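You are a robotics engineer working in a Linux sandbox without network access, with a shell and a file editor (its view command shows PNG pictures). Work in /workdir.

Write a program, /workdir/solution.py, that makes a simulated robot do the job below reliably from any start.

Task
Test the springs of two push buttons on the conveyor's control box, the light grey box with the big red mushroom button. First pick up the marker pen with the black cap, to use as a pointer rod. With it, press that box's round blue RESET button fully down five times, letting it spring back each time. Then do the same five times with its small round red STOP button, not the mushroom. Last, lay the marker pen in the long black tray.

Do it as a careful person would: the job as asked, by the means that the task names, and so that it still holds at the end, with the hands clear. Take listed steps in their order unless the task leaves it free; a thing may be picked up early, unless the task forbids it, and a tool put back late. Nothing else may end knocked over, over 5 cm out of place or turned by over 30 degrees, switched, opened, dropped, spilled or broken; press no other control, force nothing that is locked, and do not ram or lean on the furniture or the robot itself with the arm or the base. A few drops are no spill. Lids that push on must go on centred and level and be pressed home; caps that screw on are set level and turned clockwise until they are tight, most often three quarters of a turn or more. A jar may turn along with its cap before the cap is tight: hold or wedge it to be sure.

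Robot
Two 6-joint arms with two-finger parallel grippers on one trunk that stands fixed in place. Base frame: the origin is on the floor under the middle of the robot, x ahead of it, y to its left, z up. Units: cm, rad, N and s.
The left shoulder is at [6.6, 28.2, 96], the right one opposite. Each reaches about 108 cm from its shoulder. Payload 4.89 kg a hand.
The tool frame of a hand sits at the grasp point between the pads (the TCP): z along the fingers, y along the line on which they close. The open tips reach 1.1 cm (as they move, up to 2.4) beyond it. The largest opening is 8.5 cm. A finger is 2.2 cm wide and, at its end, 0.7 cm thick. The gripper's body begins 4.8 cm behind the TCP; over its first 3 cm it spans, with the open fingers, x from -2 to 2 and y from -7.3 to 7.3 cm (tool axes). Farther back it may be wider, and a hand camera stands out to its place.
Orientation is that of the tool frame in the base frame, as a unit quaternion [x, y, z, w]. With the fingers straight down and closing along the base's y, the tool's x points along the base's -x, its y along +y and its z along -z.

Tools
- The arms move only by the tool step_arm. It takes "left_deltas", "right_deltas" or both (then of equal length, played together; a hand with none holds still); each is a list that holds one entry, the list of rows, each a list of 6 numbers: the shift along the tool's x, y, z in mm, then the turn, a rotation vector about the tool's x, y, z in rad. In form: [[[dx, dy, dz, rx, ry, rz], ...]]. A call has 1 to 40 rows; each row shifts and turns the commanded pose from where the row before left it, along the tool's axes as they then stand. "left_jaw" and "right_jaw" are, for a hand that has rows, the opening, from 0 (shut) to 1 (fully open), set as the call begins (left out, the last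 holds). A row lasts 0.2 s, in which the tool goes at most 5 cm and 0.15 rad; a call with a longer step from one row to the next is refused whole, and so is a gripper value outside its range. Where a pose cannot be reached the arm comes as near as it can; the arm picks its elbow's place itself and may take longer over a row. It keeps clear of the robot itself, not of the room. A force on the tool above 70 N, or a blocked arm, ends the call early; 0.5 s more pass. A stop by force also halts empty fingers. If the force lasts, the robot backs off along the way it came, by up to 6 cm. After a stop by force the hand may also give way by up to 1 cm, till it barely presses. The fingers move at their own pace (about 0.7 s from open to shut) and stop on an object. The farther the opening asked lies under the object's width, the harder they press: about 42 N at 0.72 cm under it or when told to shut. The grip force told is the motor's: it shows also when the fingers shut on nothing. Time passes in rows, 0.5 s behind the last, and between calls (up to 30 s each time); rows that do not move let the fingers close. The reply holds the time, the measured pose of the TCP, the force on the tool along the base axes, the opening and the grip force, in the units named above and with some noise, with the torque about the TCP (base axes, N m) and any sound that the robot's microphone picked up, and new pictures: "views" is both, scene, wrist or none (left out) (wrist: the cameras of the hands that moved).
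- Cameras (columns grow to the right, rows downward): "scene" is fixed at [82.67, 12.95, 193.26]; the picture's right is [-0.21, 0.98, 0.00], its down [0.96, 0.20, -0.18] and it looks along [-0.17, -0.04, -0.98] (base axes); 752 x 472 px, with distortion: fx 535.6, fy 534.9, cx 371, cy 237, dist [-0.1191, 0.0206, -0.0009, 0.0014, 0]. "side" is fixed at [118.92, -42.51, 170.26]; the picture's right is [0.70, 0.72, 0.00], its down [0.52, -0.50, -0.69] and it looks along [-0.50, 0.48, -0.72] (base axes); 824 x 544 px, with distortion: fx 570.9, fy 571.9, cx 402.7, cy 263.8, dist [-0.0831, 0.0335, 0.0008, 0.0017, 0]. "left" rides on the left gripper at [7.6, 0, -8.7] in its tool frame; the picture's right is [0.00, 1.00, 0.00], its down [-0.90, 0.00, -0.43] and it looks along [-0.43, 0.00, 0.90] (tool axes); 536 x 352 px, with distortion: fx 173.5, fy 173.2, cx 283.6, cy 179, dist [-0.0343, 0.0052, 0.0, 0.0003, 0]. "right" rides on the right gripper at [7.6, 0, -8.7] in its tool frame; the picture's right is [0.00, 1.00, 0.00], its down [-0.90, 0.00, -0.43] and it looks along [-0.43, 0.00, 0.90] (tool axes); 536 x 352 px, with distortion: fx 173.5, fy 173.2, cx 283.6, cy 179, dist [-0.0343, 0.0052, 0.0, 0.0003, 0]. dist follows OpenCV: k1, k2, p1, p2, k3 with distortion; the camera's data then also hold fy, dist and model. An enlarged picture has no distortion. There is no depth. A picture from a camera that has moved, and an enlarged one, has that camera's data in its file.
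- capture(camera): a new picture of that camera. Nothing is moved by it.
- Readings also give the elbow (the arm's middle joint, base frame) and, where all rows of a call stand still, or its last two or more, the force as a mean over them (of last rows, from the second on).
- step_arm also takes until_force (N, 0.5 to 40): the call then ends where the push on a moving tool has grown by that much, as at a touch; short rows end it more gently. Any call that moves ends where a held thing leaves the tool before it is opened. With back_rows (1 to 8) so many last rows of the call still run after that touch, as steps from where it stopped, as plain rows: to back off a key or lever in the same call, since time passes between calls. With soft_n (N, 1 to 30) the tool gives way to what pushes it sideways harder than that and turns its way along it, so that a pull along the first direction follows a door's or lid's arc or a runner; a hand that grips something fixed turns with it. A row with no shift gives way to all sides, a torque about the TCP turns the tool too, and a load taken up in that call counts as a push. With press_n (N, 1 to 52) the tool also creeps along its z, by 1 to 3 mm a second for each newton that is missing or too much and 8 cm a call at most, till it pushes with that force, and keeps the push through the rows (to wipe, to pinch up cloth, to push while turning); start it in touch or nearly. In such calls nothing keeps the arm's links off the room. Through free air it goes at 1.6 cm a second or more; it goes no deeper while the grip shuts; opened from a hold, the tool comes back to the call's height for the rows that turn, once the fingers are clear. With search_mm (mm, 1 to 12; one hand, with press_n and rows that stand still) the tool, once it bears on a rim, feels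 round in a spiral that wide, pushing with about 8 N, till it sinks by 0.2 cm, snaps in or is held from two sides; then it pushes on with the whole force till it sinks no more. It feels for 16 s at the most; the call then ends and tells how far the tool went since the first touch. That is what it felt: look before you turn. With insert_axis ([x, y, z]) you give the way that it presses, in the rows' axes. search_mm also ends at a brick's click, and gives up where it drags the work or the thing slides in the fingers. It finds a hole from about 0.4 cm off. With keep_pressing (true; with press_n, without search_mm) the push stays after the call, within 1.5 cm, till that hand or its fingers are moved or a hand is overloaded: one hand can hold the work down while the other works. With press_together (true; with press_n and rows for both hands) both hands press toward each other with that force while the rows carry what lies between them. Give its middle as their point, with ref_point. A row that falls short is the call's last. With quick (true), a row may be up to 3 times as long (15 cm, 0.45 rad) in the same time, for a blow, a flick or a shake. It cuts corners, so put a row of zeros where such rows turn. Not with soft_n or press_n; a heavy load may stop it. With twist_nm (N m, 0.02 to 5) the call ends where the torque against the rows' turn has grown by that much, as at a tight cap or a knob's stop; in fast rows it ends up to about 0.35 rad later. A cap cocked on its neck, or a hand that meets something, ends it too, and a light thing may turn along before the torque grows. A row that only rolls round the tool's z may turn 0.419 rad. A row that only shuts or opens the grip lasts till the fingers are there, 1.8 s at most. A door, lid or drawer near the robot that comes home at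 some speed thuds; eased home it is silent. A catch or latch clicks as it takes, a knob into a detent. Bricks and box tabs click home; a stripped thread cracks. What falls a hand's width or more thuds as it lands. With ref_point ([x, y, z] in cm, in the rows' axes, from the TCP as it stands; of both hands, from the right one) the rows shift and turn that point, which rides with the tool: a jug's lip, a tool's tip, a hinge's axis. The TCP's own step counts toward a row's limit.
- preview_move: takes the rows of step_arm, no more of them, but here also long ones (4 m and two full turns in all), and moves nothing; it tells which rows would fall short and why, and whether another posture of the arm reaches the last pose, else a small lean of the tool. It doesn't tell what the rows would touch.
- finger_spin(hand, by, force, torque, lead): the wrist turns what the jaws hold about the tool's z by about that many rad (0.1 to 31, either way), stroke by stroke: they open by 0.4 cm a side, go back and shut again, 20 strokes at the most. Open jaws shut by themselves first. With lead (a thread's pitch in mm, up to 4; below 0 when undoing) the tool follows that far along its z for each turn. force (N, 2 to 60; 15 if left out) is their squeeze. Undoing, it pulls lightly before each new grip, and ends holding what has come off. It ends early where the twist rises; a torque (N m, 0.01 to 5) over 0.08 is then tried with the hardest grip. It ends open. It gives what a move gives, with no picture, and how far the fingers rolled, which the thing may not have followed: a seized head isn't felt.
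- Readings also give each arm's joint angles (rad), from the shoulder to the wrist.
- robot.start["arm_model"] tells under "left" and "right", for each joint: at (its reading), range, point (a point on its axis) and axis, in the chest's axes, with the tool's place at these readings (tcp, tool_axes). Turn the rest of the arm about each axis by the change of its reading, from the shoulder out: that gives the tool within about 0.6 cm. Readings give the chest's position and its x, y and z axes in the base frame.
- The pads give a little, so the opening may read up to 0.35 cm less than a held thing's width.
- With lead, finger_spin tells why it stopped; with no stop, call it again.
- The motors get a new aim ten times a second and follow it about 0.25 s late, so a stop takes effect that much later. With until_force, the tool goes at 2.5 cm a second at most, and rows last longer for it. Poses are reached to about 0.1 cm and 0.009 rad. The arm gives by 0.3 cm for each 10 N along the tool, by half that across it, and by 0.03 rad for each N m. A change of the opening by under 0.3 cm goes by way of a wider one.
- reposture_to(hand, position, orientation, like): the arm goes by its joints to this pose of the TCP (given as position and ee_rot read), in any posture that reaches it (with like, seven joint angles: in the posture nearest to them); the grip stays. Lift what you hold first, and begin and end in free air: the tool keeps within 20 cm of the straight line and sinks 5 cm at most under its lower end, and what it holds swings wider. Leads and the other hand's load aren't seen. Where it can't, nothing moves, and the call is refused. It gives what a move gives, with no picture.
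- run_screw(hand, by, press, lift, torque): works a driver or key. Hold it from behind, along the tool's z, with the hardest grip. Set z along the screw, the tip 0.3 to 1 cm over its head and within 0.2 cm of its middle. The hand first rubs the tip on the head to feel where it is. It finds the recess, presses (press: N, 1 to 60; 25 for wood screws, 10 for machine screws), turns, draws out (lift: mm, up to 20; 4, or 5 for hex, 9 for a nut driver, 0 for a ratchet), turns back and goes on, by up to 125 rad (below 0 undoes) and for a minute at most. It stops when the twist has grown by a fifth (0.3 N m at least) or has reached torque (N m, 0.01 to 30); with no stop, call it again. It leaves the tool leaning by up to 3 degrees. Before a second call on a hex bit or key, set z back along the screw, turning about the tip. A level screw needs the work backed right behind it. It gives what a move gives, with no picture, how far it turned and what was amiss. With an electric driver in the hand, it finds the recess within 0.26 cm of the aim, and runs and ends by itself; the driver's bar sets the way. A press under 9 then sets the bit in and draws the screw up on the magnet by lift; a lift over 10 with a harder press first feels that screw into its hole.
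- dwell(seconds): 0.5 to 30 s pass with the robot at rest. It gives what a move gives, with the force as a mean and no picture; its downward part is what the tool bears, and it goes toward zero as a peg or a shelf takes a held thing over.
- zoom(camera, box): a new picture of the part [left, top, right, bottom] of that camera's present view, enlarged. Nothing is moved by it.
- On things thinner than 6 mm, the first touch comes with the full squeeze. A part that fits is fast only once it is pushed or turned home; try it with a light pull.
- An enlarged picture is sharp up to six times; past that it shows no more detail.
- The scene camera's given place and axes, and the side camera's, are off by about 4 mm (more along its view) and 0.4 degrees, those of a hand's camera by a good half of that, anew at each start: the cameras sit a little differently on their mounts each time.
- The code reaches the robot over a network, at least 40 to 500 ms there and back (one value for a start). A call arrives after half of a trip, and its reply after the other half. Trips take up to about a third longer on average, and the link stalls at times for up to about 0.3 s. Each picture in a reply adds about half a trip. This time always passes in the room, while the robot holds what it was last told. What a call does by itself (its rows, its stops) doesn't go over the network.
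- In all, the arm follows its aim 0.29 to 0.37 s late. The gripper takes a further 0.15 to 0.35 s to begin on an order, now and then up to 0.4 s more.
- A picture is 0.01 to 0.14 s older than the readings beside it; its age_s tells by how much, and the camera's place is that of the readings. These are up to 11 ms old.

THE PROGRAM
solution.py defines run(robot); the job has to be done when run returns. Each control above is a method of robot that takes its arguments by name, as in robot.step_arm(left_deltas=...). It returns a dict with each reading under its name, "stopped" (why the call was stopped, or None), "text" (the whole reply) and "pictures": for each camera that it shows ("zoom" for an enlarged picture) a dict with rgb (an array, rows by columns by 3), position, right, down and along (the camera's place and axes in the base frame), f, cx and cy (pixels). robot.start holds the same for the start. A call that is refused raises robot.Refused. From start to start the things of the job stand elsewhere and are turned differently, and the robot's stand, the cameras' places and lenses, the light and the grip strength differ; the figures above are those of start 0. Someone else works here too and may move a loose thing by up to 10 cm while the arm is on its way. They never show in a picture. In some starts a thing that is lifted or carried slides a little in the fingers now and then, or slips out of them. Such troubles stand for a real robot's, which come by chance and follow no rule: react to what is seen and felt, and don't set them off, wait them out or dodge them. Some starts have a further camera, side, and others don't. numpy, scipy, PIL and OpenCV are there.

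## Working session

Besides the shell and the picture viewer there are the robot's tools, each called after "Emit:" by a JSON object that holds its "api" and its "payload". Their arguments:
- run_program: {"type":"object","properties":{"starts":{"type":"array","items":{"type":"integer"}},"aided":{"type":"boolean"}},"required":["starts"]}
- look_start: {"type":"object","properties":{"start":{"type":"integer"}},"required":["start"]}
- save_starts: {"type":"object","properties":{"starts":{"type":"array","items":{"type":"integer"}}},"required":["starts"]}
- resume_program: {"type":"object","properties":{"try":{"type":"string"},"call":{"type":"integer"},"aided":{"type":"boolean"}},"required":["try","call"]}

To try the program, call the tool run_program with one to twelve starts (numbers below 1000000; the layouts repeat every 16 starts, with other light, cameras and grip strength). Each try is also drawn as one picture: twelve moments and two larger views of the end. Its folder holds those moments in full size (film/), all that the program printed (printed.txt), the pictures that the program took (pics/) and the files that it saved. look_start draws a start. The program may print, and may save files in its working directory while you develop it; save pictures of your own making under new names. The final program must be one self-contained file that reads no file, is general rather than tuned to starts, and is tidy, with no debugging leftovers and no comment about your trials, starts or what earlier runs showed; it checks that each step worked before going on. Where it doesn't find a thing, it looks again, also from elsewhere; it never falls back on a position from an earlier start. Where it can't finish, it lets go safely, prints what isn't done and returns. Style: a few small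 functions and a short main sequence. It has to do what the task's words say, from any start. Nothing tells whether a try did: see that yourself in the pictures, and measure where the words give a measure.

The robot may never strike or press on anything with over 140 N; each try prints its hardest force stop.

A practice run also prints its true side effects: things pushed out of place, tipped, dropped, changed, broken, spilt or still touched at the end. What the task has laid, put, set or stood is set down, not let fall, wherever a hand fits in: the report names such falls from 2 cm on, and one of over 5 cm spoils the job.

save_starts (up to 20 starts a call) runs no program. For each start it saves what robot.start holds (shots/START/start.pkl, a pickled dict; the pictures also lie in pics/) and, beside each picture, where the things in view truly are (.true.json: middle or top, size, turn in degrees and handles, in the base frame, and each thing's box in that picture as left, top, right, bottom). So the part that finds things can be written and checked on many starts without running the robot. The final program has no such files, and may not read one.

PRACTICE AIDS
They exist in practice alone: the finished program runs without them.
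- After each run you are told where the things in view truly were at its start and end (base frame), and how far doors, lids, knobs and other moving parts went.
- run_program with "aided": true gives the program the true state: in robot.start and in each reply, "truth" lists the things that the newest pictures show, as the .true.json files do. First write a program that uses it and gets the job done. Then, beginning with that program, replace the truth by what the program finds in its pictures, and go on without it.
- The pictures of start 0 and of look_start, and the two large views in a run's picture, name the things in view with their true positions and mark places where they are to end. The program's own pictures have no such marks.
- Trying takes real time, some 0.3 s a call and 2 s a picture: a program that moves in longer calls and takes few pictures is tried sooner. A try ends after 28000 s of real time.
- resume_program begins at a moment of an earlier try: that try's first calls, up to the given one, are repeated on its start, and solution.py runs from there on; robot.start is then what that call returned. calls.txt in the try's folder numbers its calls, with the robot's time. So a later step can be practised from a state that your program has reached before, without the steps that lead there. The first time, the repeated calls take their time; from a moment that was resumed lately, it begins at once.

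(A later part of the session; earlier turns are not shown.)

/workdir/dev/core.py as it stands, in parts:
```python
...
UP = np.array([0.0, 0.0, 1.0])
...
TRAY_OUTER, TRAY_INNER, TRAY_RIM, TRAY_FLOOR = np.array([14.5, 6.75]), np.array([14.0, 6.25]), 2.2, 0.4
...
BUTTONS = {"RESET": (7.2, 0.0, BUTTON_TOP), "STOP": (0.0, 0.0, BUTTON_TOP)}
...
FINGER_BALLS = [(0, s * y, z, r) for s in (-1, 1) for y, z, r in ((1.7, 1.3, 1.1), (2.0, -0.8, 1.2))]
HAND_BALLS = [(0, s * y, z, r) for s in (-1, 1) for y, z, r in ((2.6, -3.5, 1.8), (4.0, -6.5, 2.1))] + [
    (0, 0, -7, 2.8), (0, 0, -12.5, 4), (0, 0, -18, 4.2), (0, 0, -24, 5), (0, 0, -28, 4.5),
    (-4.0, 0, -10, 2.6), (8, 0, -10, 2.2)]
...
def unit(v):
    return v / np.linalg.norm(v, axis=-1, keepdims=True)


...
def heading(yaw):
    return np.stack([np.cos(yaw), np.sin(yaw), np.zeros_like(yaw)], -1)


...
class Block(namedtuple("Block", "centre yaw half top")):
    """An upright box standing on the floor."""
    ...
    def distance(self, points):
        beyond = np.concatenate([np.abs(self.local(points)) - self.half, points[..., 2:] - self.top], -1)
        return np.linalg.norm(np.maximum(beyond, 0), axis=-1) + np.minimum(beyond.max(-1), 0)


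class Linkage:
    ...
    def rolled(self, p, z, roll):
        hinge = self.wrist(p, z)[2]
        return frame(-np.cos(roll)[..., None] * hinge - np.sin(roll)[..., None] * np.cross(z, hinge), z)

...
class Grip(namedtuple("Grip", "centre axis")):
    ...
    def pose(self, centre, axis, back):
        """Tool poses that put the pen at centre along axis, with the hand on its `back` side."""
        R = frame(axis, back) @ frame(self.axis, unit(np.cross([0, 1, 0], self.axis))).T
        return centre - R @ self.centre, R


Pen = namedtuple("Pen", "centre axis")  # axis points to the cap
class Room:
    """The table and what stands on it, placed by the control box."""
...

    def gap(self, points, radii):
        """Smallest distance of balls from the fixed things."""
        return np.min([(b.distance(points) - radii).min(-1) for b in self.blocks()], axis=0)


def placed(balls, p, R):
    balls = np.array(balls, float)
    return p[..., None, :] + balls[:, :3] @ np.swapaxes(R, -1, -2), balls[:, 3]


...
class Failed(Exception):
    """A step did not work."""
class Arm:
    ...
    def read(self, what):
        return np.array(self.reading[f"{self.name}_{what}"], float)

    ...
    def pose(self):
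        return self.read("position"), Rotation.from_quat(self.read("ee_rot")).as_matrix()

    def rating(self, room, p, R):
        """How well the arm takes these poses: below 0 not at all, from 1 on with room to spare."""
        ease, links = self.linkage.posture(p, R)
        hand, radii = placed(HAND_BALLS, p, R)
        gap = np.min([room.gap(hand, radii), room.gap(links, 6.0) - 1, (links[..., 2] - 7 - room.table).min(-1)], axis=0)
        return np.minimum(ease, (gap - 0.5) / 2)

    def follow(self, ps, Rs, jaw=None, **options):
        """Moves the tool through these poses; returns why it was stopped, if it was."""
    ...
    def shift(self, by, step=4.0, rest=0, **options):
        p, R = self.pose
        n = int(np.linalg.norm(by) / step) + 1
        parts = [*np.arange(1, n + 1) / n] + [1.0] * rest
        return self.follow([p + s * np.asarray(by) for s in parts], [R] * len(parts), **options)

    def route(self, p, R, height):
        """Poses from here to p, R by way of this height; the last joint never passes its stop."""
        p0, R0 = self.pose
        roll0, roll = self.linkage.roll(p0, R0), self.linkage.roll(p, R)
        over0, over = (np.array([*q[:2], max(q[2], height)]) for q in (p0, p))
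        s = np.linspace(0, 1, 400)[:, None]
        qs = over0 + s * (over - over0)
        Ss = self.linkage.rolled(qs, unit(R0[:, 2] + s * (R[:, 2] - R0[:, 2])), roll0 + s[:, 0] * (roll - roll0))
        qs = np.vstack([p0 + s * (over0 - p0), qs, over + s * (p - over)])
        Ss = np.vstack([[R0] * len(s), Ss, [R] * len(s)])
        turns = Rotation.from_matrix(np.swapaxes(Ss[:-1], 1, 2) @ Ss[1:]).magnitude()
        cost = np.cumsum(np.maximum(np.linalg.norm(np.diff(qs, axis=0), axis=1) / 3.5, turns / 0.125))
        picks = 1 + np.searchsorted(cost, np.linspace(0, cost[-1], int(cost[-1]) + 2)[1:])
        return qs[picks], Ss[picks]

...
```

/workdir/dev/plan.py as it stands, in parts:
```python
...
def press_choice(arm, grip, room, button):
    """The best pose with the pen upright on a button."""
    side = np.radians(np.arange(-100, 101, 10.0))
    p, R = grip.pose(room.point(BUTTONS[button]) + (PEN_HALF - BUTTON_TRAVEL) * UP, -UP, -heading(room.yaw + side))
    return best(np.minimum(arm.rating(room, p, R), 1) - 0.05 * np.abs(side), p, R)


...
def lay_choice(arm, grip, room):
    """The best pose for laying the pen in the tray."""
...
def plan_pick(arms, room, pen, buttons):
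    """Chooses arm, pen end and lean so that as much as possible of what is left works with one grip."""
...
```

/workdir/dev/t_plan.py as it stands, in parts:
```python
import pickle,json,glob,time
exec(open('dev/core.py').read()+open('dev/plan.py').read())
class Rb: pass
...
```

Emit:
{"api": "run_program", "payload": {"starts": [1,2,3,4], "aided": true}}

```text
start 1: the program ran to its end; ended at 86 s after 42 calls; force stops 0; side effects: none; picture: runs/004_start1/film.png
truly, at the start (base frame, cm): marker pen middle [64.7, 20.6, 80.9], turned -145.0 degrees; reset button middle [91.2, 16.0, 86.8], slid to -0.0 (shut 0.0, open 0.4); belt stop button middle [84.0, 16.0, 86.8], slid to -0.0 (shut 0.0, open 0.4); black parts tray top [63.6, -16.2, 80.4], turned 79.0 degrees; parts tray middle [63.6, -16.2, 81.1], turned 79.0 degrees; main switch middle [84.5, 28.5, 87.4], turned to 90.0 degrees (shut 0.0, open 90.0); kitchen scale tare button middle [81.4, 39.5, 81.9], slid to -0.0 (shut 0.0, open 0.2); belt start button middle [84.0, 21.5, 86.8], slid to -0.0 (shut 0.0, open 0.4); radio module middle [68.0, -41.5, 81.5], turned -90.0 degrees
truly, at the end (base frame, cm): marker pen middle [62.8, -19.4, 81.3], turned -89.0 degrees; reset button middle [91.2, 16.0, 86.8], slid to -0.0 (shut 0.0, open 0.4); belt stop button middle [84.0, 16.0, 86.8], slid to -0.0 (shut 0.0, open 0.4); black parts tray top [63.6, -16.2, 80.4], turned 79.0 degrees; parts tray middle [63.6, -16.2, 81.1], turned 79.0 degrees; radio module middle [68.0, -41.5, 81.5], turned -90.0 degrees; belt direction switch middle [82.8, 10.0, 88.6], turned to -25.0 degrees (shut -25.0, open 25.0); shuttle switch middle [90.3, 10.0, 88.6], turned to -25.0 degrees (shut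 -25.0, open 25.0)
truly, parts that move: reset button slides from 0 (shut) to 4 (open) mm: -0 at the start, -0 to 1.6 on the way, -0 at the end; belt stop button slides from 0 (shut) to 4 (open) mm: -0 at the start, -0 to 1.3 on the way, -0 at the end; main switch turns from 0 (shut) to 90 (open) degrees: 90 at the start, 90 to 90 on the way, 90 at the end; kitchen scale tare button slides from 0 (shut) to 2 (open) mm: -0 at the start, -0 to -0 on the way, -0 at the end; belt start button slides from 0 (shut) to 4 (open) mm: -0 at the start, -0 to -0 on the way, -0 at the end; belt direction switch turns from -25 (shut) to 25 (open) degrees: -25 at the start, -25 to -25 on the way, -25 at the end; belt speed dial turns from 0 (shut) to 180 (open) degrees: 90 at the start, 90 to 90 on the way, 90 at the end; shuttle switch turns from -25 (shut) to 25 (open) degrees: -25 at the start, -25 to -25 on the way, -25 at the end
2 16.11 93.68] F [-1.7  0.   1.1] w 1.67 36.0 pen [91.5, 16.2, 92.6] 180.0 67 [86.0, 99.2] in [-0.52  0.09  2.29] [0.15, -0.0] None 
press    44.7 [89.39 15.97 93.66] F [-0.9 -0.1  0.6] w 1.67 36.0 pen [91.4, 16.1, 92.6] 180.0 67 [86.0, 99.1] in [-0.48  0.13  2.22] [0.07, -0.0] None 
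press    48.2 [89.45 15.97 93.62] F [-1.1  0.1  1. ] w 1.67 36.0 pen [91.5, 16.1, 92.5] 180.0 66 [86.0, 99.1] in [-0.47  0.13  2.29] [0.16, -0.0] None 
over     51.4 [82.29 16.04 96.59] F [ 0.2  0.4 -1. ] w 1.67 36.0 pen [84.4, 16.2, 95.5] -179.0 66 [89.0, 102.1] in [-0.52  0.14  2.32] [-0.0, -0.0] None 
near     52.8 [82.27 15.97 95.58] F [-0.2  0.7 -0.3] w 1.67 35.8 pen [84.3, 16.1, 94.5] -180.0 66 [87.9, 101.0] in [-0.48  0.13  2.25] [-0.0, -0.0] None 
press    54.9 [82.23 15.94 93.7 ] F [-0.6 -0.7  1.4] w 1.67 35.7 pen [84.3, 16.1, 92.6] 180.0 66 [86.1, 99.2] in [-0.49  0.16  2.29] [-0.0, 0.03] None 
press    58.4 [82.1  16.05 93.62] F [-1.3  0.3  0.8] w 1.67 36.2 pen [84.2, 16.2, 92.5] -180.0 67 [85.9, 99.1] in [-0.5   0.15  2.33] [-0.0, 0.13] None 
press    61.8 [82.21 15.93 93.71] F [-0.5  0.6  2.1] w 1.67 35.5 pen [84.3, 16.1, 92.6] -180.0 66 [86.0, 99.1] in [-0.5   0.17  2.31] [-0.0, 0.13] None 
press    65.3 [82.19 15.89 93.72] F [-1.   0.5  1.3] w 1.67 35.8 pen [84.3, 16.0, 92.6] -180.0 66 [86.0, 99.1] in [-0.5   0.11  2.34] [-0.0, 0.12] None 
press    68.8 [82.3  16.01 93.68] F [-1.3 -0.4  1.2] w 1.67 35.5 pen [84.3, 16.1, 92.5] -180.0 65 [86.0, 99.0] in [-0.39  0.09  2.29] [-0.0, 0.13] None 
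done     70.1 [82.23 15.96 95.52] F [-0.4 -0.8 -0.7] w 1.67 36.3 pen [84.3, 16.1, 94.4] -180.0 66 [87.9, 100.9] in [-0.47  0.14  2.31] [-0.0, -0.0] None 
tray     76.0 [ 62.98 -18.33  86.85] F [-0.9 -0.3  0. ] w 1.67 35.7 pen [62.9, -19.5, 84.7] -89.0 22 [81.4, 88.1] in [-0.47  0.09  2.4 ] [-0.0, -0.0] None 
    {'name': 'black parts tray', 'top': [63.6, -16.2, 80.4], 'size': [28.0, 12.5], 'yaw': 79.0}
touch    80.9 [ 62.93 -18.19  83.62] F [-0.8 -0.4  1.9] w 1.67 35.8 pen [62.8, -19.4, 81.3] -89.0 1 [80.4, 82.2] in [-0.58  0.16  2.55] [-0.0, -0.0] None stopped in row 7 (left hand): the force on the tool changed by as much
   above plan [-0.08360854  0.15485709  0.56272919]
open     83.2 [ 62.93 -18.19  83.62] F [-0.4  0.7 -0.4] w 2.82 0.1 pen [62.8, -19.4, 81.3] -89.0 0 [80.4, 82.2] in [-0.58  0.15  2.55] [-0.0, -0.0] None 
away     85.4 [ 62.84 -18.13  91.61] F [ 0.9 -0.1  0.1] w 2.82 0.1 pen [62.8, -19.4, 81.3] -89.0 0 [80.4, 82.2] in [-5.7   0.06  8.69] [-0.0, -0.0] None

start 2: the program ran to its end; ended at 72 s after 42 calls; force stops 0; side effects: none; picture: runs/004_start2/film.png
truly, at the start (base frame, cm): marker pen middle [47.8, 2.3, 80.9], turned 69.0 degrees; reset button middle [86.2, 21.0, 86.8], slid to -0.0 (shut 0.0, open 0.4); belt stop button middle [79.0, 21.0, 86.8], slid to -0.0 (shut 0.0, open 0.4); black parts tray top [76.4, -19.7, 80.4], turned 119.0 degrees; main switch middle [79.5, 33.5, 87.4], turned to 90.0 degrees (shut 0.0, open 90.0); belt start button middle [79.0, 26.5, 86.8], slid to -0.0 (shut 0.0, open 0.4); kitchen scale tare button middle [76.4, 44.5, 81.9], slid to -0.0 (shut 0.0, open 0.2); belt direction switch middle [77.8, 15.0, 88.6], turned to -25.0 degrees (shut -25.0, open 25.0)
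truly, at the end (base frame, cm): marker pen middle [77.7, -22.4, 81.3], turned -73.0 degrees; reset button middle [86.2, 21.0, 86.8], slid to -0.0 (shut 0.0, open 0.4); belt stop button middle [79.0, 21.0, 86.8], slid to -0.0 (shut 0.0, open 0.4); black parts tray top [76.4, -19.7, 80.4], turned 119.0 degrees; parts tray middle [76.4, -19.7, 81.1], turned 119.0 degrees; radio module middle [106.5, -17.0, 91.5], turned -84.0 degrees; radio module middle [52.8, -40.0, 81.5], turned -90.0 degrees; firmware button middle [78.5, -54.5, 83.3], slid to -0.0 (shut 0.0, open 0.4); belt direction switch middle [77.8, 15.0, 88.6], turned to -25.0 degrees (shut -25.0, open 25.0); circuit board middle [102.5, -48.5, 86.1], turned -90.0 degrees; shuttle switch middle [85.3, 15.0, 88.6], turned to -25.0 degrees (shut -25.0, open 25.0); board rack middle [105.0, -48.5, 83.0], turned -90.0 degrees; circuit board middle [106.0, -48.5, 86.1], turned -90.0 degrees; radio module middle [116.0, -5.0, 91.5], turned -104.0 degrees; circuit board middle [109.5, -48.5, 86.1], turned -90.0 degrees
truly, parts that move: reset button slides from 0 (shut) to 4 (open) mm: -0 at the start, -0 to 4 on the way, -0 at the end; belt stop button slides from 0 (shut) to 4 (open) mm: -0 at the start, -0 to 4 on the way, -0 at the end; main switch turns from 0 (shut) to 90 (open) degrees: 90 at the start, 90 to 90 on the way, 90 at the end; belt start button slides from 0 (shut) to 4 (open) mm: -0 at the start, -0 to -0 on the way, -0 at the end; kitchen scale tare button slides from 0 (shut) to 2 (open) mm: -0 at the start, -0 to -0 on the way, -0 at the end; belt direction switch turns from -25 (shut) to 25 (open) degrees: -25 at the start, -25 to -25 on the way, -25 at the end; shuttle switch turns from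 -25 (shut) to 25 (open) degrees: -25 at the start, -25 to -25 on the way, -25 at the end; belt speed dial turns from 0 (shut) to 180 (open) degrees: 90 at the start, 90 to 90 on the way, 90 at the end
ck 
press    35.9 [84.42 21.   94.47] F [-0.8  1.3  9.2] w 1.67 21.4 pen [86.2, 21.1, 93.7] 49.0 90 [87.0, 100.5] in [-0.54  0.09  1.86] [0.4, -0.0] click 
press    38.6 [84.51 20.99 94.44] F [0.1 0.7 8.3] w 1.67 22.2 pen [86.3, 21.1, 93.7] 48.0 90 [87.0, 100.5] in [-0.57  0.1   1.85] [0.4, -0.0] click 
press    41.3 [84.48 21.07 94.45] F [-0.5  0.2  8.8] w 1.67 21.9 pen [86.2, 21.2, 93.7] 47.0 91 [87.0, 100.5] in [-0.51  0.12  1.81] [0.4, -0.0] click 
over     43.6 [77.26 20.95 96.42] F [0.3 0.5 0. ] w 1.67 21.8 pen [79.0, 21.1, 95.7] 128.0 90 [88.9, 102.5] in [-0.57  0.14  1.8 ] [-0.0, -0.0] None 
near     44.6 [77.25 21.05 95.59] F [0.  0.5 0.4] w 1.67 21.8 pen [79.0, 21.2, 94.9] 93.0 90 [88.1, 101.6] in [-0.59  0.15  1.79] [-0.0, -0.0] None 
press    46.3 [77.18 21.05 94.44] F [-0.7 -0.3  9. ] w 1.67 21.9 pen [78.9, 21.2, 93.7] 51.0 90 [87.0, 100.5] in [-0.52  0.15  1.8 ] [-0.0, 0.4] click 
press    48.9 [77.25 20.96 94.45] F [-0.2  0.6  8. ] w 1.67 22.1 pen [79.0, 21.1, 93.7] 71.0 90 [87.0, 100.5] in [-0.54  0.14  1.83] [-0.0, 0.4] click 
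press    51.6 [77.21 20.97 94.44] F [-0.3  0.   8.3] w 1.67 21.4 pen [79.0, 21.1, 93.7] 64.0 90 [87.0, 100.5] in [-0.57  0.13  1.85] [-0.0, 0.4] click 
press    54.2 [77.2  20.97 94.45] F [-0.6 -0.3  8.1] w 1.67 21.7 pen [79.0, 21.1, 93.7] 72.0 90 [87.0, 100.5] in [-0.56  0.13  1.87] [-0.0, 0.4] click 
press    57.2 [77.31 21.06 94.44] F [0.4 0.  8.5] w 1.67 21.6 pen [79.1, 21.2, 93.7] 72.0 90 [87.0, 100.5] in [-0.56  0.14  1.85] [-0.0, 0.4] click 
done     58.1 [77.16 21.1  95.11] F [0.6 0.3 0.9] w 1.67 21.9 pen [78.9, 21.2, 94.4] 119.0 90 [87.6, 101.2] in [-0.57  0.1   1.79] [-0.0, -0.0] None 
tray     63.3 [ 77.5  -21.72  87.21] F [-0.6  0.3  0.2] w 1.67 22.2 pen [77.7, -22.7, 85.3] -73.0 10 [83.2, 87.4] in [-0.47  0.09  2.1 ] [-0.0, -0.0] None 
    {'name': 'black parts tray', 'top': [76.4, -19.7, 80.4], 'size': [28.0, 12.5], 'yaw': 119.0}
touch    67.7 [ 77.59 -21.44  83.2 ] F [-0.8 -0.3  0.8] w 1.67 22.0 pen [77.7, -22.4, 81.3] -73.0 1 [80.4, 82.3] in [-0.49  0.17  2.07] [-0.0, -0.0] None stopped in row 9 (left hand): the force on the tool changed by as much
   above plan [-0.03048872  0.11867539  0.14272919]
open     69.8 [ 77.59 -21.44  83.21] F [ 0.1 -0.6 -0.4] w 2.8 0.0 pen [77.7, -22.4, 81.3] -73.0 0 [80.4, 82.2] in [-0.49  0.17  2.08] [-0.0, -0.0] None 
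away     71.5 [ 77.68 -21.57  91.19] F [-0.1 -0.3  0.8] w 2.79 0.0 pen [77.7, -22.4, 81.3] -73.0 0 [80.4, 82.2] in [-5.71  0.21  8.11] [-0.0, -0.0] None

start 3: the program ran to its end; ended at 72 s after 40 calls; force stops 0; side effects: shuttle switch was changed; picture: runs/004_start3/film.png
truly, at the start (base frame, cm): marker pen middle [65.2, -28.5, 80.9], turned -37.0 degrees; reset button middle [86.2, 21.0, 86.8], slid to -0.0 (shut 0.0, open 0.4); belt stop button middle [79.0, 21.0, 86.8], slid to -0.0 (shut 0.0, open 0.4); black parts tray top [96.1, -14.6, 93.2], turned 76.0 degrees; belt start button middle [79.0, 26.5, 86.8], slid to -0.0 (shut 0.0, open 0.4); main switch middle [79.5, 33.5, 87.4], turned to 90.0 degrees (shut 0.0, open 90.0); belt direction switch middle [77.8, 15.0, 88.6], turned to -25.0 degrees (shut -25.0, open 25.0); belt speed dial middle [86.2, 26.5, 87.2], turned to 90.0 degrees (shut 0.0, open 180.0); shuttle switch middle [85.3, 15.0, 88.6], turned to -25.0 degrees (shut -25.0, open 25.0); emergency stop button middle [88.5, 33.5, 88.9], slid to 0.0 (shut 0.0, open 0.8); kitchen scale tare button middle [76.4, 44.5, 81.9], slid to -0.0 (shut 0.0, open 0.2)
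truly, at the end (base frame, cm): marker pen middle [95.5, -17.7, 94.1], turned 64.0 degrees; reset button middle [86.2, 21.0, 86.8], slid to -0.0 (shut 0.0, open 0.4); belt stop button middle [79.0, 21.0, 86.8], slid to -0.0 (shut 0.0, open 0.4); black parts tray top [96.1, -14.6, 93.2], turned 76.0 degrees; parts tray middle [96.1, -14.6, 93.9], turned 76.0 degrees; radio module middle [106.5, -17.0, 91.5], turned -84.0 degrees; radio module middle [116.0, -5.0, 91.5], turned -104.0 degrees; radio module middle [126.5, -18.0, 91.5], turned -68.0 degrees; circuit board middle [102.5, -48.5, 86.1], turned -90.0 degrees; circuit board middle [106.0, -48.5, 86.1], turned -90.0 degrees; shuttle switch middle [86.0, 15.0, 88.8], turned to -10.6 degrees (shut -25.0, open 25.0); circuit board middle [109.5, -48.5, 86.1], turned -90.0 degrees; board rack middle [105.0, -48.5, 83.0], turned -90.0 degrees; belt direction switch middle [77.8, 15.0, 88.6], turned to -25.0 degrees (shut -25.0, open 25.0); print button middle [110.4, 20.5, 89.7], slid to -0.0 (shut 0.0, open 0.4); firmware button middle [78.5, -54.5, 83.3], slid to -0.0 (shut 0.0, open 0.4)
truly, parts that move: reset button slides from 0 (shut) to 4 (open) mm: -0 at the start, -0 to 4 on the way, -0 at the end; belt stop button slides from 0 (shut) to 4 (open) mm: -0 at the start, -0 to 4 on the way, -0 at the end; belt start button slides from 0 (shut) to 4 (open) mm: -0 at the start, -0 to -0 on the way, -0 at the end; main switch turns from 0 (shut) to 90 (open) degrees: 90 at the start, 90 to 90 on the way, 90 at the end; belt direction switch turns from -25 (shut) to 25 (open) degrees: -25 at the start, -25 to -25 on the way, -25 at the end; belt speed dial turns from 0 (shut) to 180 (open) degrees: 90 at the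 start, 90 to 90 on the way, 90 at the end; shuttle switch turns from -25 (shut) to 25 (open) degrees: -25 at the start, -25 to -10.6 on the way, -10.6 at the end; emergency stop button slides from 0 (shut) to 8 (open) mm: 0 at the start, 0 to 0 on the way, 0 at the end
4.52 20.39 94.46] F [-0.6  0.3  8.6] w 1.67 21.5 pen [86.1, 21.1, 93.8] -157.0 84 [86.9, 100.6] in [-0.59  0.14  1.75] [0.4, -0.0] click 
press    38.2 [84.55 20.44 94.47] F [ 0.6 -0.4  9.8] w 1.67 21.7 pen [86.1, 21.2, 93.8] -156.0 84 [86.9, 100.6] in [-0.57  0.2   1.75] [0.4, -0.0] click 
press    41.0 [84.59 20.37 94.48] F [ 0.4 -0.3  8.1] w 1.67 21.7 pen [86.2, 21.1, 93.8] -158.0 83 [86.9, 100.6] in [-0.6   0.15  1.79] [0.4, -0.0] click 
over     43.5 [77.36 20.83 96.67] F [-0.3  0.2 -0.2] w 1.67 21.2 pen [79.1, 21.0, 96.0] -178.0 83 [89.1, 102.8] in [-0.6   0.15  1.77] [-0.0, -0.0] None 
near     45.4 [77.27 21.03 95.61] F [ 0.5 -0.8 -0.9] w 1.67 22.2 pen [79.0, 21.2, 94.9] -176.0 83 [88.1, 101.7] in [-0.56  0.17  1.78] [-0.0, -0.0] None 
press    47.2 [77.22 21.03 94.47] F [0. 0. 7.] w 1.67 21.5 pen [79.0, 21.2, 93.8] -177.0 84 [87.0, 100.6] in [-0.6   0.17  1.8 ] [-0.0, 0.4] click 
press    50.0 [77.26 20.93 94.46] F [-0.2 -0.1  9.2] w 1.67 21.9 pen [79.0, 21.1, 93.8] -179.0 83 [87.0, 100.6] in [-0.59  0.17  1.76] [-0.0, 0.4] click 
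press    52.7 [77.3  21.01 94.45] F [0.1 0.7 8.3] w 1.67 22.4 pen [79.0, 21.1, 93.8] -177.0 83 [87.0, 100.6] in [-0.57  0.1   1.73] [-0.0, 0.4] click 
press    55.4 [77.22 21.01 94.47] F [ 0.2 -0.2  9. ] w 1.67 21.6 pen [79.0, 21.1, 93.8] -179.0 83 [87.0, 100.6] in [-0.61  0.1   1.8 ] [-0.0, 0.4] click 
press    58.1 [77.27 21.01 94.46] F [-0.7 -0.3  7.9] w 1.67 21.5 pen [79.0, 21.1, 93.8] -178.0 83 [87.0, 100.6] in [-0.58  0.1   1.76] [-0.0, 0.4] click 
done     59.1 [77.29 21.03 94.9 ] F [ 0.2 -0.7 -0.8] w 1.67 21.8 pen [79.0, 21.1, 94.2] -178.0 83 [87.4, 101.0] in [-0.56  0.08  1.76] [-0.0, -0.0] None 
tray     64.4 [ 94.95 -18.21 100.1 ] F [ 0.   0.5 -0.2] w 1.67 21.5 pen [95.4, -17.6, 98.3] 65.0 11 [96.1, 100.6] in [-0.59  0.14  1.86] [-0.0, -0.0] None 
    {'name': 'black parts tray', 'top': [96.1, -14.6, 93.2], 'size': [28.0, 12.5], 'yaw': 76.0}
touch    68.1 [ 95.13 -18.33  95.76] F [-0.4 -0.1  2.3] w 1.67 21.8 pen [95.6, -17.7, 94.1] 64.0 1 [93.1, 95.1] in [-0.47  0.14  1.77] [-0.0, -0.0] None stopped in row 10 (right hand): the force on the tool changed by as mu
   above plan [ 0.10652675 -0.09994607 -0.09727081]
open     70.2 [ 95.13 -18.34  95.76] F [0.7 0.3 0.3] w 2.75 0.1 pen [95.5, -17.7, 94.1] 64.0 2 [93.1, 95.1] in [-0.5   0.04  1.75] [-0.0, -0.0] None 
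away     72.0 [ 95.08 -18.31 103.85] F [-0.5  0.1 -0.4] w 2.75 0.1 pen [95.5, -17.7, 94.1] 64.0 2 [93.1, 95.1] in [-5.69  0.08  7.95] [-0.0, -0.0] None

start 4: the program crashed; ended at 65 s after 36 calls; force stops 1, the hardest at 79 N; side effects: way switch was changed; marker is still touched; picture: runs/004_start4/film.png
truly, at the start (base frame, cm): marker pen middle [62.9, -0.9, 80.9], turned -19.0 degrees; reset button middle [81.2, 11.0, 86.8], slid to -0.0 (shut 0.0, open 0.4); belt stop button middle [74.0, 11.0, 86.8], slid to -0.0 (shut 0.0, open 0.4); black parts tray top [78.6, -15.6, 80.4], turned -167.0 degrees; main switch middle [74.5, 23.5, 87.4], turned to 90.0 degrees (shut 0.0, open 90.0); belt start button middle [74.0, 16.5, 86.8], slid to -0.0 (shut 0.0, open 0.4); belt direction switch middle [72.8, 5.0, 88.6], turned to -25.0 degrees (shut -25.0, open 25.0); kitchen scale tare button middle [71.4, 34.5, 81.9], slid to -0.0 (shut 0.0, open 0.2); belt speed dial middle [81.2, 16.5, 87.2], turned to 90.0 degrees (shut 0.0, open 180.0); emergency stop button middle [83.5, 23.5, 88.9], slid to 0.0 (shut 0.0, open 0.8); shuttle switch middle [80.3, 5.0, 88.6], turned to -25.0 degrees (shut -25.0, open 25.0)
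truly, at the end (base frame, cm): marker pen middle [79.5, -9.6, 86.7], turned -71.0 degrees; reset button middle [81.2, 11.0, 86.8], slid to -0.0 (shut 0.0, open 0.4); belt stop button middle [74.0, 11.0, 86.8], slid to -0.0 (shut 0.0, open 0.4); black parts tray top [78.7, -16.2, 80.4], turned -168.0 degrees; parts tray middle [78.7, -16.2, 81.1], turned -168.0 degrees; shuttle switch middle [80.3, 5.0, 88.6], turned to -24.4 degrees (shut -25.0, open 25.0); belt direction switch middle [75.2, 5.0, 88.6], turned to 25.0 degrees (shut -25.0, open 25.0); belt speed dial middle [81.2, 16.5, 87.2], turned to 90.0 degrees (shut 0.0, open 180.0); belt start button middle [74.0, 16.5, 86.8], slid to -0.0 (shut 0.0, open 0.4); radio module middle [101.5, -27.0, 91.5], turned -84.0 degrees; radio module middle [111.0, -15.0, 91.5], turned -104.0 degrees; main switch middle [74.5, 23.5, 87.4], turned to 90.0 degrees (shut 0.0, open 90.0); emergency stop button middle [83.5, 23.5, 88.9], slid to 0.0 (shut 0.0, open 0.8); print button middle [105.4, 10.5, 89.7], slid to -0.0 (shut 0.0, open 0.4); label printer middle [108.5, 10.5, 84.5], turned -90.0 degrees; label roll middle [112.6, 10.5, 86.2], turned -90.0 degrees
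truly, parts that move: reset button slides from 0 (shut) to 4 (open) mm: -0 at the start, -0 to -0 on the way, -0 at the end; belt stop button slides from 0 (shut) to 4 (open) mm: -0 at the start, -0 to -0 on the way, -0 at the end; main switch turns from 0 (shut) to 90 (open) degrees: 90 at the start, 90 to 90 on the way, 90 at the end; belt start button slides from 0 (shut) to 4 (open) mm: -0 at the start, -0 to -0 on the way, -0 at the end; belt direction switch turns from -25 (shut) to 25 (open) degrees: -25 at the start, -25 to 25 on the way, 25 at the end; kitchen scale tare button slides from 0 (shut) to 2 (open) mm: -0 at the start, -0 to -0 on the way, -0 at the end; belt speed dial turns from 0 (shut) to 180 (open) degrees: 90 at the start, 90 to 90 on the way, 90 at the end; emergency stop button slides from 0 (shut) to 8 (open) mm: 0 at the start, 0 to 0 on the way, 0 at the end
, 98.7] in [-0.49  0.11  1.93] [-0.0, -0.0] None 
press    37.2 [79.43 11.   93.73] F [-0.3  0.   0.1] w 1.67 20.9 pen [81.3, 11.1, 92.9] 179.0 51 [87.0, 98.8] in [-0.57  0.11  1.96] [-0.0, -0.0] None 
press    39.9 [79.33 10.97 93.75] F [-0.4  0.4  0.3] w 1.67 20.9 pen [81.2, 11.1, 92.9] 179.0 51 [87.0, 98.7] in [-0.55  0.14  1.98] [-0.0, -0.0] None 
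press    42.5 [79.44 10.97 93.66] F [-0.3 -0.1 -0.4] w 1.67 20.7 pen [81.3, 11.1, 92.8] 179.0 51 [86.9, 98.7] in [-0.54  0.14  1.98] [-0.0, -0.0] None 
over     45.0 [72.39 10.77 96.38] F [-0.6  0.2  0.4] w 1.67 21.0 pen [74.2, 10.9, 95.5] -180.0 51 [89.7, 101.4] in [-0.48  0.14  1.95] [-0.0, -0.0] None 
near     45.9 [72.24 11.05 95.61] F [ 0.3 -0.2  0.1] w 1.67 20.5 pen [74.1, 11.2, 94.7] -179.0 51 [88.9, 100.6] in [-0.49  0.14  2.01] [-0.0, -0.0] None 
press    47.6 [72.26 11.05 93.64] F [ 0.4 -0.5  0.6] w 1.67 20.5 pen [74.1, 11.2, 92.8] -179.0 51 [86.9, 98.7] in [-0.53  0.14  1.95] [-0.0, -0.0] None 
press    50.3 [72.23 10.91 93.61] F [-0.1 -0.5 -0.8] w 1.67 21.0 pen [74.1, 11.1, 92.8] -179.0 51 [86.9, 98.7] in [-0.58  0.18  1.96] [-0.0, -0.0] None 
press    53.0 [72.34 11.01 93.63] F [-1.1  0.4 -0.1] w 1.67 20.9 pen [74.2, 11.2, 92.8] -179.0 51 [86.9, 98.7] in [-0.56  0.18  1.96] [-0.0, -0.0] None 
press    55.7 [72.15 10.98 93.64] F [0.3 0.3 0. ] w 1.67 20.5 pen [74.0, 11.1, 92.8] -179.0 51 [86.9, 98.7] in [-0.54  0.11  1.96] [-0.0, -0.0] None 
press    58.3 [72.26 11.11 93.79] F [-0.1 -0.1 -0.4] w 1.67 20.8 pen [74.1, 11.2, 92.9] -179.0 51 [87.0, 98.8] in [-0.5   0.08  1.98] [-0.0, -0.0] None 
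done     59.3 [72.26 11.09 95.53] F [-0.5  0.6  0.2] w 1.67 20.4 pen [74.1, 11.2, 94.7] -179.0 51 [88.8, 100.6] in [-0.54  0.1   1.94] [-0.0, -0.0] None 
Traceback (most recent call last):
  File "solution.py", line 358, in run
    arm.travel(room,c.p+4*UP,c.R); show(arm,'tray'); print('   ',truth(arm,'black parts tray'))
    ~~~~~~~~~~^^^^^^^^^^^^^^^^^^^
  File "solution.py", line 239, in travel
    raise Failed(f"the {self.name} arm did not get to {p.round()}: {stopped}")
<run_path>.Failed: the right arm did not get to [ 82. -14.  87.]: stopped in row 24 (right hand): the force on the tool passed its limit at 79 N (the readings are from after the stop); the commanded pose is now the measured one
```

```bash
cd /workdir; for s in 1 2 3 4; do echo == $s; grep -v -E '^(left_|right_|chest|clock|left joints|right joints)' runs/004_start$s/printed.txt | head -11 | cut -c1-200; done
```

```text
== 1
left 1 (np.float64(1.0), np.float64(1.0), np.float64(1.0695954575465352), np.float64(40.0))
pre      13.6 [65.76 21.27 87.76] F [0.6 0.7 0.3] w 4.01 0.3 pen [64.7, 20.6, 80.9] -145.0 0 [80.0, 81.8] in [-3.42  0.04  6.08] [-0.0, -0.0] None 
touch    19.9 [65.4  21.03 82.43] F [-0.4 -0.9  0.5] w 4.01 0.3 pen [64.7, 20.6, 80.9] -145.0 0 [80.0, 81.8] in [-0.36  0.05  1.7 ] [-0.0, -0.0] None stopped in row 13 (left hand): the force on the to
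   above plan [ 0.0445585  -0.02894508 -0.22727081]
shut     23.8 [65.36 21.02 82.65] F [ 0.5 -0.6  0.1] w 1.67 35.6 pen [64.7, 20.7, 80.9] -145.0 0 [80.0, 81.8] in [-0.57  0.12  1.8 ] [-0.0, -0.0] None 
lift     25.2 [65.42 20.96 85.69] F [-0.3 -1.   0.2] w 1.67 35.2 pen [64.7, 20.6, 83.9] -145.0 0 [83.0, 84.9] in [-0.54  0.12  1.88] [-0.0, -0.0] None 
over     29.3 [89.34 15.97 96.66] F [ 0.3 -0.7 -0.3] w 1.67 36.1 pen [91.4, 16.1, 95.6] -180.0 69 [88.9, 102.2] in [-0.51  0.13  2.26] [-0.0, -0.0] None 
near     32.1 [89.48 16.   95.52] F [ 0.1  0.4 -0.7] w 1.67 36.6 pen [91.5, 16.1, 94.4] -180.0 69 [87.8, 101.1] in [-0.44  0.1   2.27] [-0.0, -0.0] None 
press    34.3 [89.39 15.96 93.68] F [-1.6  0.   1.2] w 1.67 36.1 pen [91.4, 16.1, 92.6] -180.0 67 [86.0, 99.2] in [-0.47  0.14  2.23] [0.14, -0.0] None 
angles: [0.188, 0.81, 0.0, 1.405, 3.075, 1.714, 0.122]
press    37.7 [89.41 16.03 93.74] F [-1.7 -0.1  0.5] w 1.67 35.7 pen [91.5, 16.2, 92.7] -180.0 67 [86.1, 99.2] in [-0.55  0.17  2.27] [0.13, -0.0] None 
== 2
left 1 (np.float64(1.0), np.float64(1.0), np.float64(1.0695954575465352), np.float64(40.0))
pre      12.9 [47.76  1.55 87.46] F [ 0.2 -0.4  0.5] w 4.03 0.0 pen [47.8, 2.3, 80.9] 69.0 0 [80.0, 81.8] in [-3.69 -0.22  5.47] [-0.0, -0.0] None 
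touch    18.9 [47.59  1.6  82.43] F [-0.2  0.4 -0.6] w 4.03 0.1 pen [47.8, 2.3, 80.9] 69.0 0 [80.0, 81.8] in [-0.43 -0.06  1.64] [-0.0, -0.0] None stopped in row 12 (left hand): the force on the tool 
   above plan [ 0.0767468   0.04700095 -0.22727081]
shut     22.0 [47.6   1.62 82.64] F [-0.1  0.2 -0.1] w 1.67 21.8 pen [48.0, 2.2, 80.9] 69.0 2 [80.0, 81.8] in [-0.6   0.16  1.77] [-0.0, -0.0] None 
lift     23.1 [47.59  1.68 85.7 ] F [-0.2 -0.3 -0.7] w 1.67 22.2 pen [48.0, 2.3, 84.0] 69.0 2 [83.0, 84.9] in [-0.54  0.16  1.77] [-0.0, -0.0] None 
over     27.9 [84.53 20.63 96.51] F [ 0.4  0.7 -0.4] w 1.67 22.0 pen [86.3, 20.7, 95.8] 100.0 90 [89.0, 102.5] in [-0.6   0.08  1.81] [-0.0, -0.0] None 
near     28.9 [84.4  21.02 95.61] F [ 0.3  0.4 -0.1] w 1.67 21.7 pen [86.2, 21.2, 94.9] 98.0 90 [88.1, 101.7] in [-0.62  0.17  1.83] [-0.0, -0.0] None 
press    30.6 [84.38 21.01 94.45] F [0.2 0.9 7.5] w 1.67 22.1 pen [86.1, 21.2, 93.7] 53.0 90 [87.0, 100.5] in [-0.52  0.18  1.8 ] [0.4, -0.0] click 
 0.684, 0.0, 1.637, 3.197, 1.67, 0.08]
heard: click
== 3
right 1 (np.float64(1.0), np.float64(0.9825467074800567), np.float64(1.0695954575465352), np.float64(40.0))
pre      13.9 [ 64.67 -28.02  87.56] F [-0.2  1.1  0.2] w 4.01 0.1 pen [65.2, -28.5, 80.9] -37.0 0 [80.0, 81.8] in [-3.75  0.05  5.55] [-0.0, -0.0] None 
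touch    17.9 [ 64.6  -28.12  82.42] F [0.5 0.  0.2] w 4.01 0.0 pen [65.2, -28.5, 80.9] -37.0 0 [80.0, 81.8] in [-0.44 -0.05  1.62] [-0.0, -0.0] None stopped in row 11 (right hand): the force on the t
   above plan [ 0.03902527 -0.10154008 -0.23727081]
shut     21.1 [ 64.62 -28.1   82.59] F [0.5 0.6 0.4] w 1.67 21.5 pen [65.1, -28.6, 80.9] -37.0 3 [79.9, 81.9] in [-0.57  0.11  1.73] [-0.0, -0.0] None 
lift     22.2 [ 64.61 -28.1   85.7 ] F [ 0.1  0.2 -0.3] w 1.67 21.7 pen [65.1, -28.6, 84.0] -37.0 3 [83.0, 84.9] in [-0.57  0.11  1.75] [-0.0, -0.0] None 
over     27.3 [84.6  20.41 96.6 ] F [-0.1  0.  -0.6] w 1.67 22.3 pen [86.2, 21.2, 95.9] -155.0 84 [89.1, 102.7] in [-0.6   0.19  1.81] [-0.0, -0.0] None 
near     28.3 [84.59 20.39 95.58] F [ 0.3 -0.4  0.1] w 1.67 21.8 pen [86.2, 21.1, 94.9] -154.0 83 [88.0, 101.7] in [-0.61  0.13  1.78] [-0.0, -0.0] None 
press    30.0 [84.54 20.38 94.48] F [-0.2  0.1  7.8] w 1.67 22.1 pen [86.1, 21.1, 93.8] -154.0 84 [86.9, 100.6] in [-0.57  0.16  1.75] [0.4, -0.0] click 
 0.0, 1.77, 1.398, 1.574, -0.848]
heard: click
== 4
right 1 (np.float64(1.0), np.float64(1.0), np.float64(1.0536467349472), np.float64(40.0))
pre      14.2 [62.36 -0.35 87.43] F [ 0.2 -0.6  0. ] w 4.0 0.1 pen [62.9, -0.9, 80.9] -19.0 0 [80.0, 81.8] in [-3.67  0.3   5.45] [-0.0, -0.0] None 
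touch    19.4 [62.07 -0.67 82.43] F [1.  0.6 0.5] w 4.0 0.0 pen [62.9, -0.9, 80.9] -19.0 0 [80.0, 81.8] in [-0.32 -0.06  1.72] [-0.0, -0.0] None stopped in row 13 (right hand): the force on the tool c
   above plan [-0.07344679 -0.03050216 -0.22727081]
shut     22.4 [62.1  -0.79 82.62] F [-0.2  0.1  0.2] w 1.67 20.8 pen [62.8, -1.2, 80.9] -19.0 4 [79.9, 81.9] in [-0.5   0.15  1.83] [-0.0, -0.0] None 
lift     23.6 [62.12 -0.9  85.72] F [-0.6  0.7  0.2] w 1.67 20.4 pen [62.8, -1.3, 84.0] -19.0 4 [83.0, 85.0] in [-0.51  0.15  1.81] [-0.0, -0.0] None 
over     29.2 [79.48 11.03 96.36] F [ 0.5  0.6 -0.4] w 1.67 20.7 pen [81.4, 11.2, 95.5] -180.0 50 [89.6, 101.3] in [-0.58  0.16  2.02] [-0.0, -0.0] click 
near     30.1 [79.49 11.01 95.58] F [-0.5 -1.  -0.1] w 1.67 20.8 pen [81.4, 11.2, 94.7] 179.0 50 [88.9, 100.5] in [-0.56  0.2   2.03] [-0.0, -0.0] None 
press    31.9 [79.49 11.04 93.76] F [ 0.8  0.  -0.7] w 1.67 20.6 pen [81.3, 11.2, 92.9] 179.0 51 [87.0, 98.8] in [-0.51  0.17  1.94] [-0.0, -0.0] None 
t angles: [-0.845, -0.375, 0.0, 1.778, 1.405, 1.569, -0.843]
press    34.5 [79.31 11.   93.67] F [0.7 0.1 0.6] w 1.67 20.8 pen [81.1, 11.1, 92.8] 179.0 51 [87.0, 98.7] in [-0.49  0.11  1.93] [-0.0, -0.0] None 
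```

View /workdir/runs/004_start4/film.png

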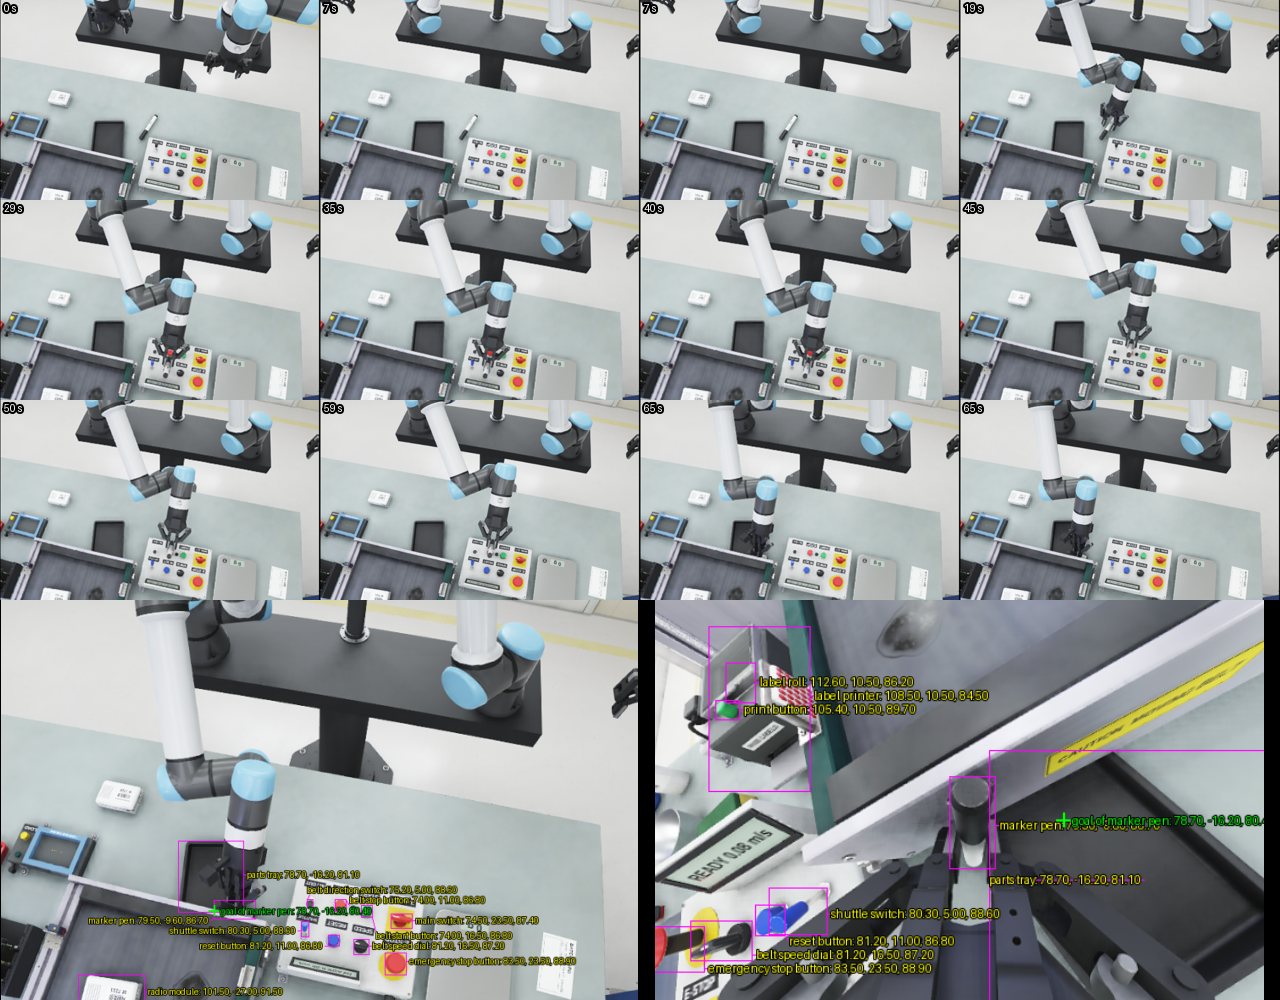

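```bash
cd /workdir; python3 - <<'E'
s=open('dev/core.py').read()
a=s.index('    def route(self')
s=s[:a]+'''    def sweep(self, p0, R0, p, R):
        """Poses, a row apart, from one pose to another; the last joint never passes its stop."""
        s = np.linspace(0, 1, 300)[:, None]
        roll0, roll = self.linkage.roll(p0, R0), self.linkage.roll(p, R)
        ps = p0 + s * (p - p0)
        Rs = self.linkage.rolled(ps, unit(R0[:, 2] + s * (R[:, 2] - R0[:, 2])), roll0 + s[:, 0] * (roll - roll0))
        turns = Rotation.from_matrix(np.swapaxes(Rs[:-1], 1, 2) @ Rs[1:]).magnitude()
        rows = np.cumsum(np.maximum(np.linalg.norm(ps[1] - ps[0]) / 3.0, turns / 0.11) + 1e-9)
        picks = 1 + np.searchsorted(rows, np.linspace(0, rows[-1], int(rows[-1]) + 2)[1:])
        return ps[picks], Rs[picks]

    def travel(self, room, p, R, **options):
        """Goes up, across and down to a pose, crossing at the lowest height that keeps well clear."""
        p0, R0 = self.pose
        balls = FINGER_BALLS + HAND_BALLS + (self.grip.balls() if self.grip else [])

        def crossing(height):
            ends = [np.array([*q[:2], max(q[2], room.table + height)]) for q in (p0, p)]
            ps, Rs = self.sweep(ends[0], R0, ends[1], R)
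            points, radii = placed(balls, ps, Rs)
            gap = min(room.gap(points, radii, loose=True).min(), (points[..., 2] - radii).min() - room.table - 3)
            return min(gap - 3, 0) + min(self.rating(room, ps, Rs).min() - 0.3, 0) - 0.002 * height, *ends

        _, up, over = max(map(crossing, range(6, 38, 2)), key=lambda c: c[0])
        legs = [self.sweep(p0, R0, up, R0), self.sweep(up, R0, up, R0), self.sweep(up, R0, over, R),
                self.sweep(over, R, over, R), self.sweep(over, R, p, R)]
        stopped = self.follow(*map(np.concatenate, zip(*legs)), **options)
        if stopped or np.linalg.norm(self.pose[0] - p) > 2:
            raise Failed(f"the {self.name} arm did not get to {p.round()}: {stopped}")

    def settle(self, p, R):
        for _ in range(3):
            q, S = self.pose
            if np.linalg.norm(q - p) < 0.12 and Rotation.from_matrix(S.T @ R).magnitude() < 0.012:
                return
            self.follow(*self.sweep(q, S, p, R))
'''
s=s.replace('''    def gap(self, points, radii):
        """Smallest distance of balls from the fixed things."""
        return np.min([(b.distance(points) - radii).min(-1) for b in self.blocks()], axis=0)''','''    def gap(self, points, radii, loose=False):
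        """Smallest distance of balls from the fixed things, with `loose` from the tray too."""
        blocks = self.blocks() + ([self.tray] if loose and self.tray else [])
        return np.min([(b.distance(points) - radii).min(-1) for b in blocks], axis=0)''')
open('dev/core.py','w').write(s)
E
cat > dev/exp2.py <<'E'

import pickle
LOG=open('log.txt','w'); S=[]
def truth(arm,name):
    return next((t for t in arm.reading['truth'] if t['name']==name),None)
def show(arm,tag,pic=False):
    p,R=arm.pose
    if pic:
        r=arm.robot.zoom(camera=arm.name,box=[170,70,400,290]); arm.reading={**arm.reading,'truth':r['truth']}
        S.append((tag,r['pictures']['zoom'],arm.pose,r['truth']))
    t=truth(arm,'marker pen')
    if t is None: print(tag,'no pen',file=LOG); return
    print(f"{tag:8s}",arm.reading['clock'],p,'w',arm.read('gripper_width'),arm.read('finger_force'),'pen',t['yaw'],t['tilt'],t['foot_top_z'],'in',(R.T@(t['centre']-p)).round(2),arm.reading.get('heard') or '',(arm.reading['stopped'] or '')[:170],file=LOG,flush=True)
def update(arm,room):
    t=truth(arm,'black parts tray')
    if t: room.tray=Block(np.array(t['top'])-[0,0,.4],np.radians(t['yaw']),TRAY_OUTER,TRAY_RIM)
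    t=truth(arm,'marker pen'); return Pen(np.array(t['centre']),heading(np.radians(t['yaw'])))
def snap(arm,cam):
    r=arm.robot.capture(camera=cam); arm.reading={**arm.reading,'truth':r['truth']}
def run(robot):
    arms=[Arm(robot,'left'),Arm(robot,'right')]
    arm=arms[0]
    room=Room(np.array(truth(arm,'belt stop button')['centre'])-[0,0,6.8],0.0)
    for a,s in zip(arms,(1,-1)):
        a.travel(room,np.array([38,s*58,118.]),np.diag([-1.,1,-1]))
    for attempt in range(3):
      try:
        snap(arm,'scene')
        pen=update(arm,room)
        _,arm,g,end,pick,info=plan_pick(arms,room,pen,BUTTONS)
        arm.travel(room,pick.p+5*UP,pick.R,jaw=4.0); show(arm,'pre',1)
        pen2=update(arm,room)
        if np.linalg.norm(pen2.centre-pen.centre)>0.5:
            print('MOVED',pen,pen2,file=LOG); continue
        arm.settle(pick.p+.5*UP,pick.R)
        arm.shift(-2*UP,step=0.15,until_force=4)
        arm.shift(0.18*UP)
        arm.shift(0*UP,jaw=0.0,rest=3); show(arm,'shut',1)
        arm.grip=g
        arm.shift(3*UP,step=2); show(arm,'lift')
        for i in range(2): arm.shift(0*UP,rest=20); show(arm,'wait')
        arm.shift(8*UP,step=2); show(arm,'lift2')
        for i in range(2): arm.shift(0*UP,rest=20); show(arm,'wait')
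        c=press_choice(arm,g,room,'RESET')
        arm.travel(room,c.p+3*UP,c.R); show(arm,'over',1)
        for i in range(3): arm.shift(0*UP,rest=20); show(arm,'wait')
        c=press_choice(arm,g,room,'STOP')
        arm.travel(room,c.p+3*UP,c.R); show(arm,'over',1)
        c=lay_choice(arm,g,room)
        arm.travel(room,c.p+6*UP,c.R); show(arm,'tray',1)
        for i in range(2): arm.shift(0*UP,rest=20); show(arm,'wait')
        break
      except Dropped:
        show(arm,'DROPPED',1); print(arm.reading['text'][-300:],file=LOG)
        arm.shift(8*UP); show(arm,'after')
        arm.travel(room,np.array([38,(1 if arm.name=='left' else -1)*58,118.]),np.diag([-1.,1,-1]))
    pickle.dump(S,open('S.pkl','wb'))
E
cat dev/core.py dev/plan.py dev/exp2.py > solution.py
```

```text
(no output)
```

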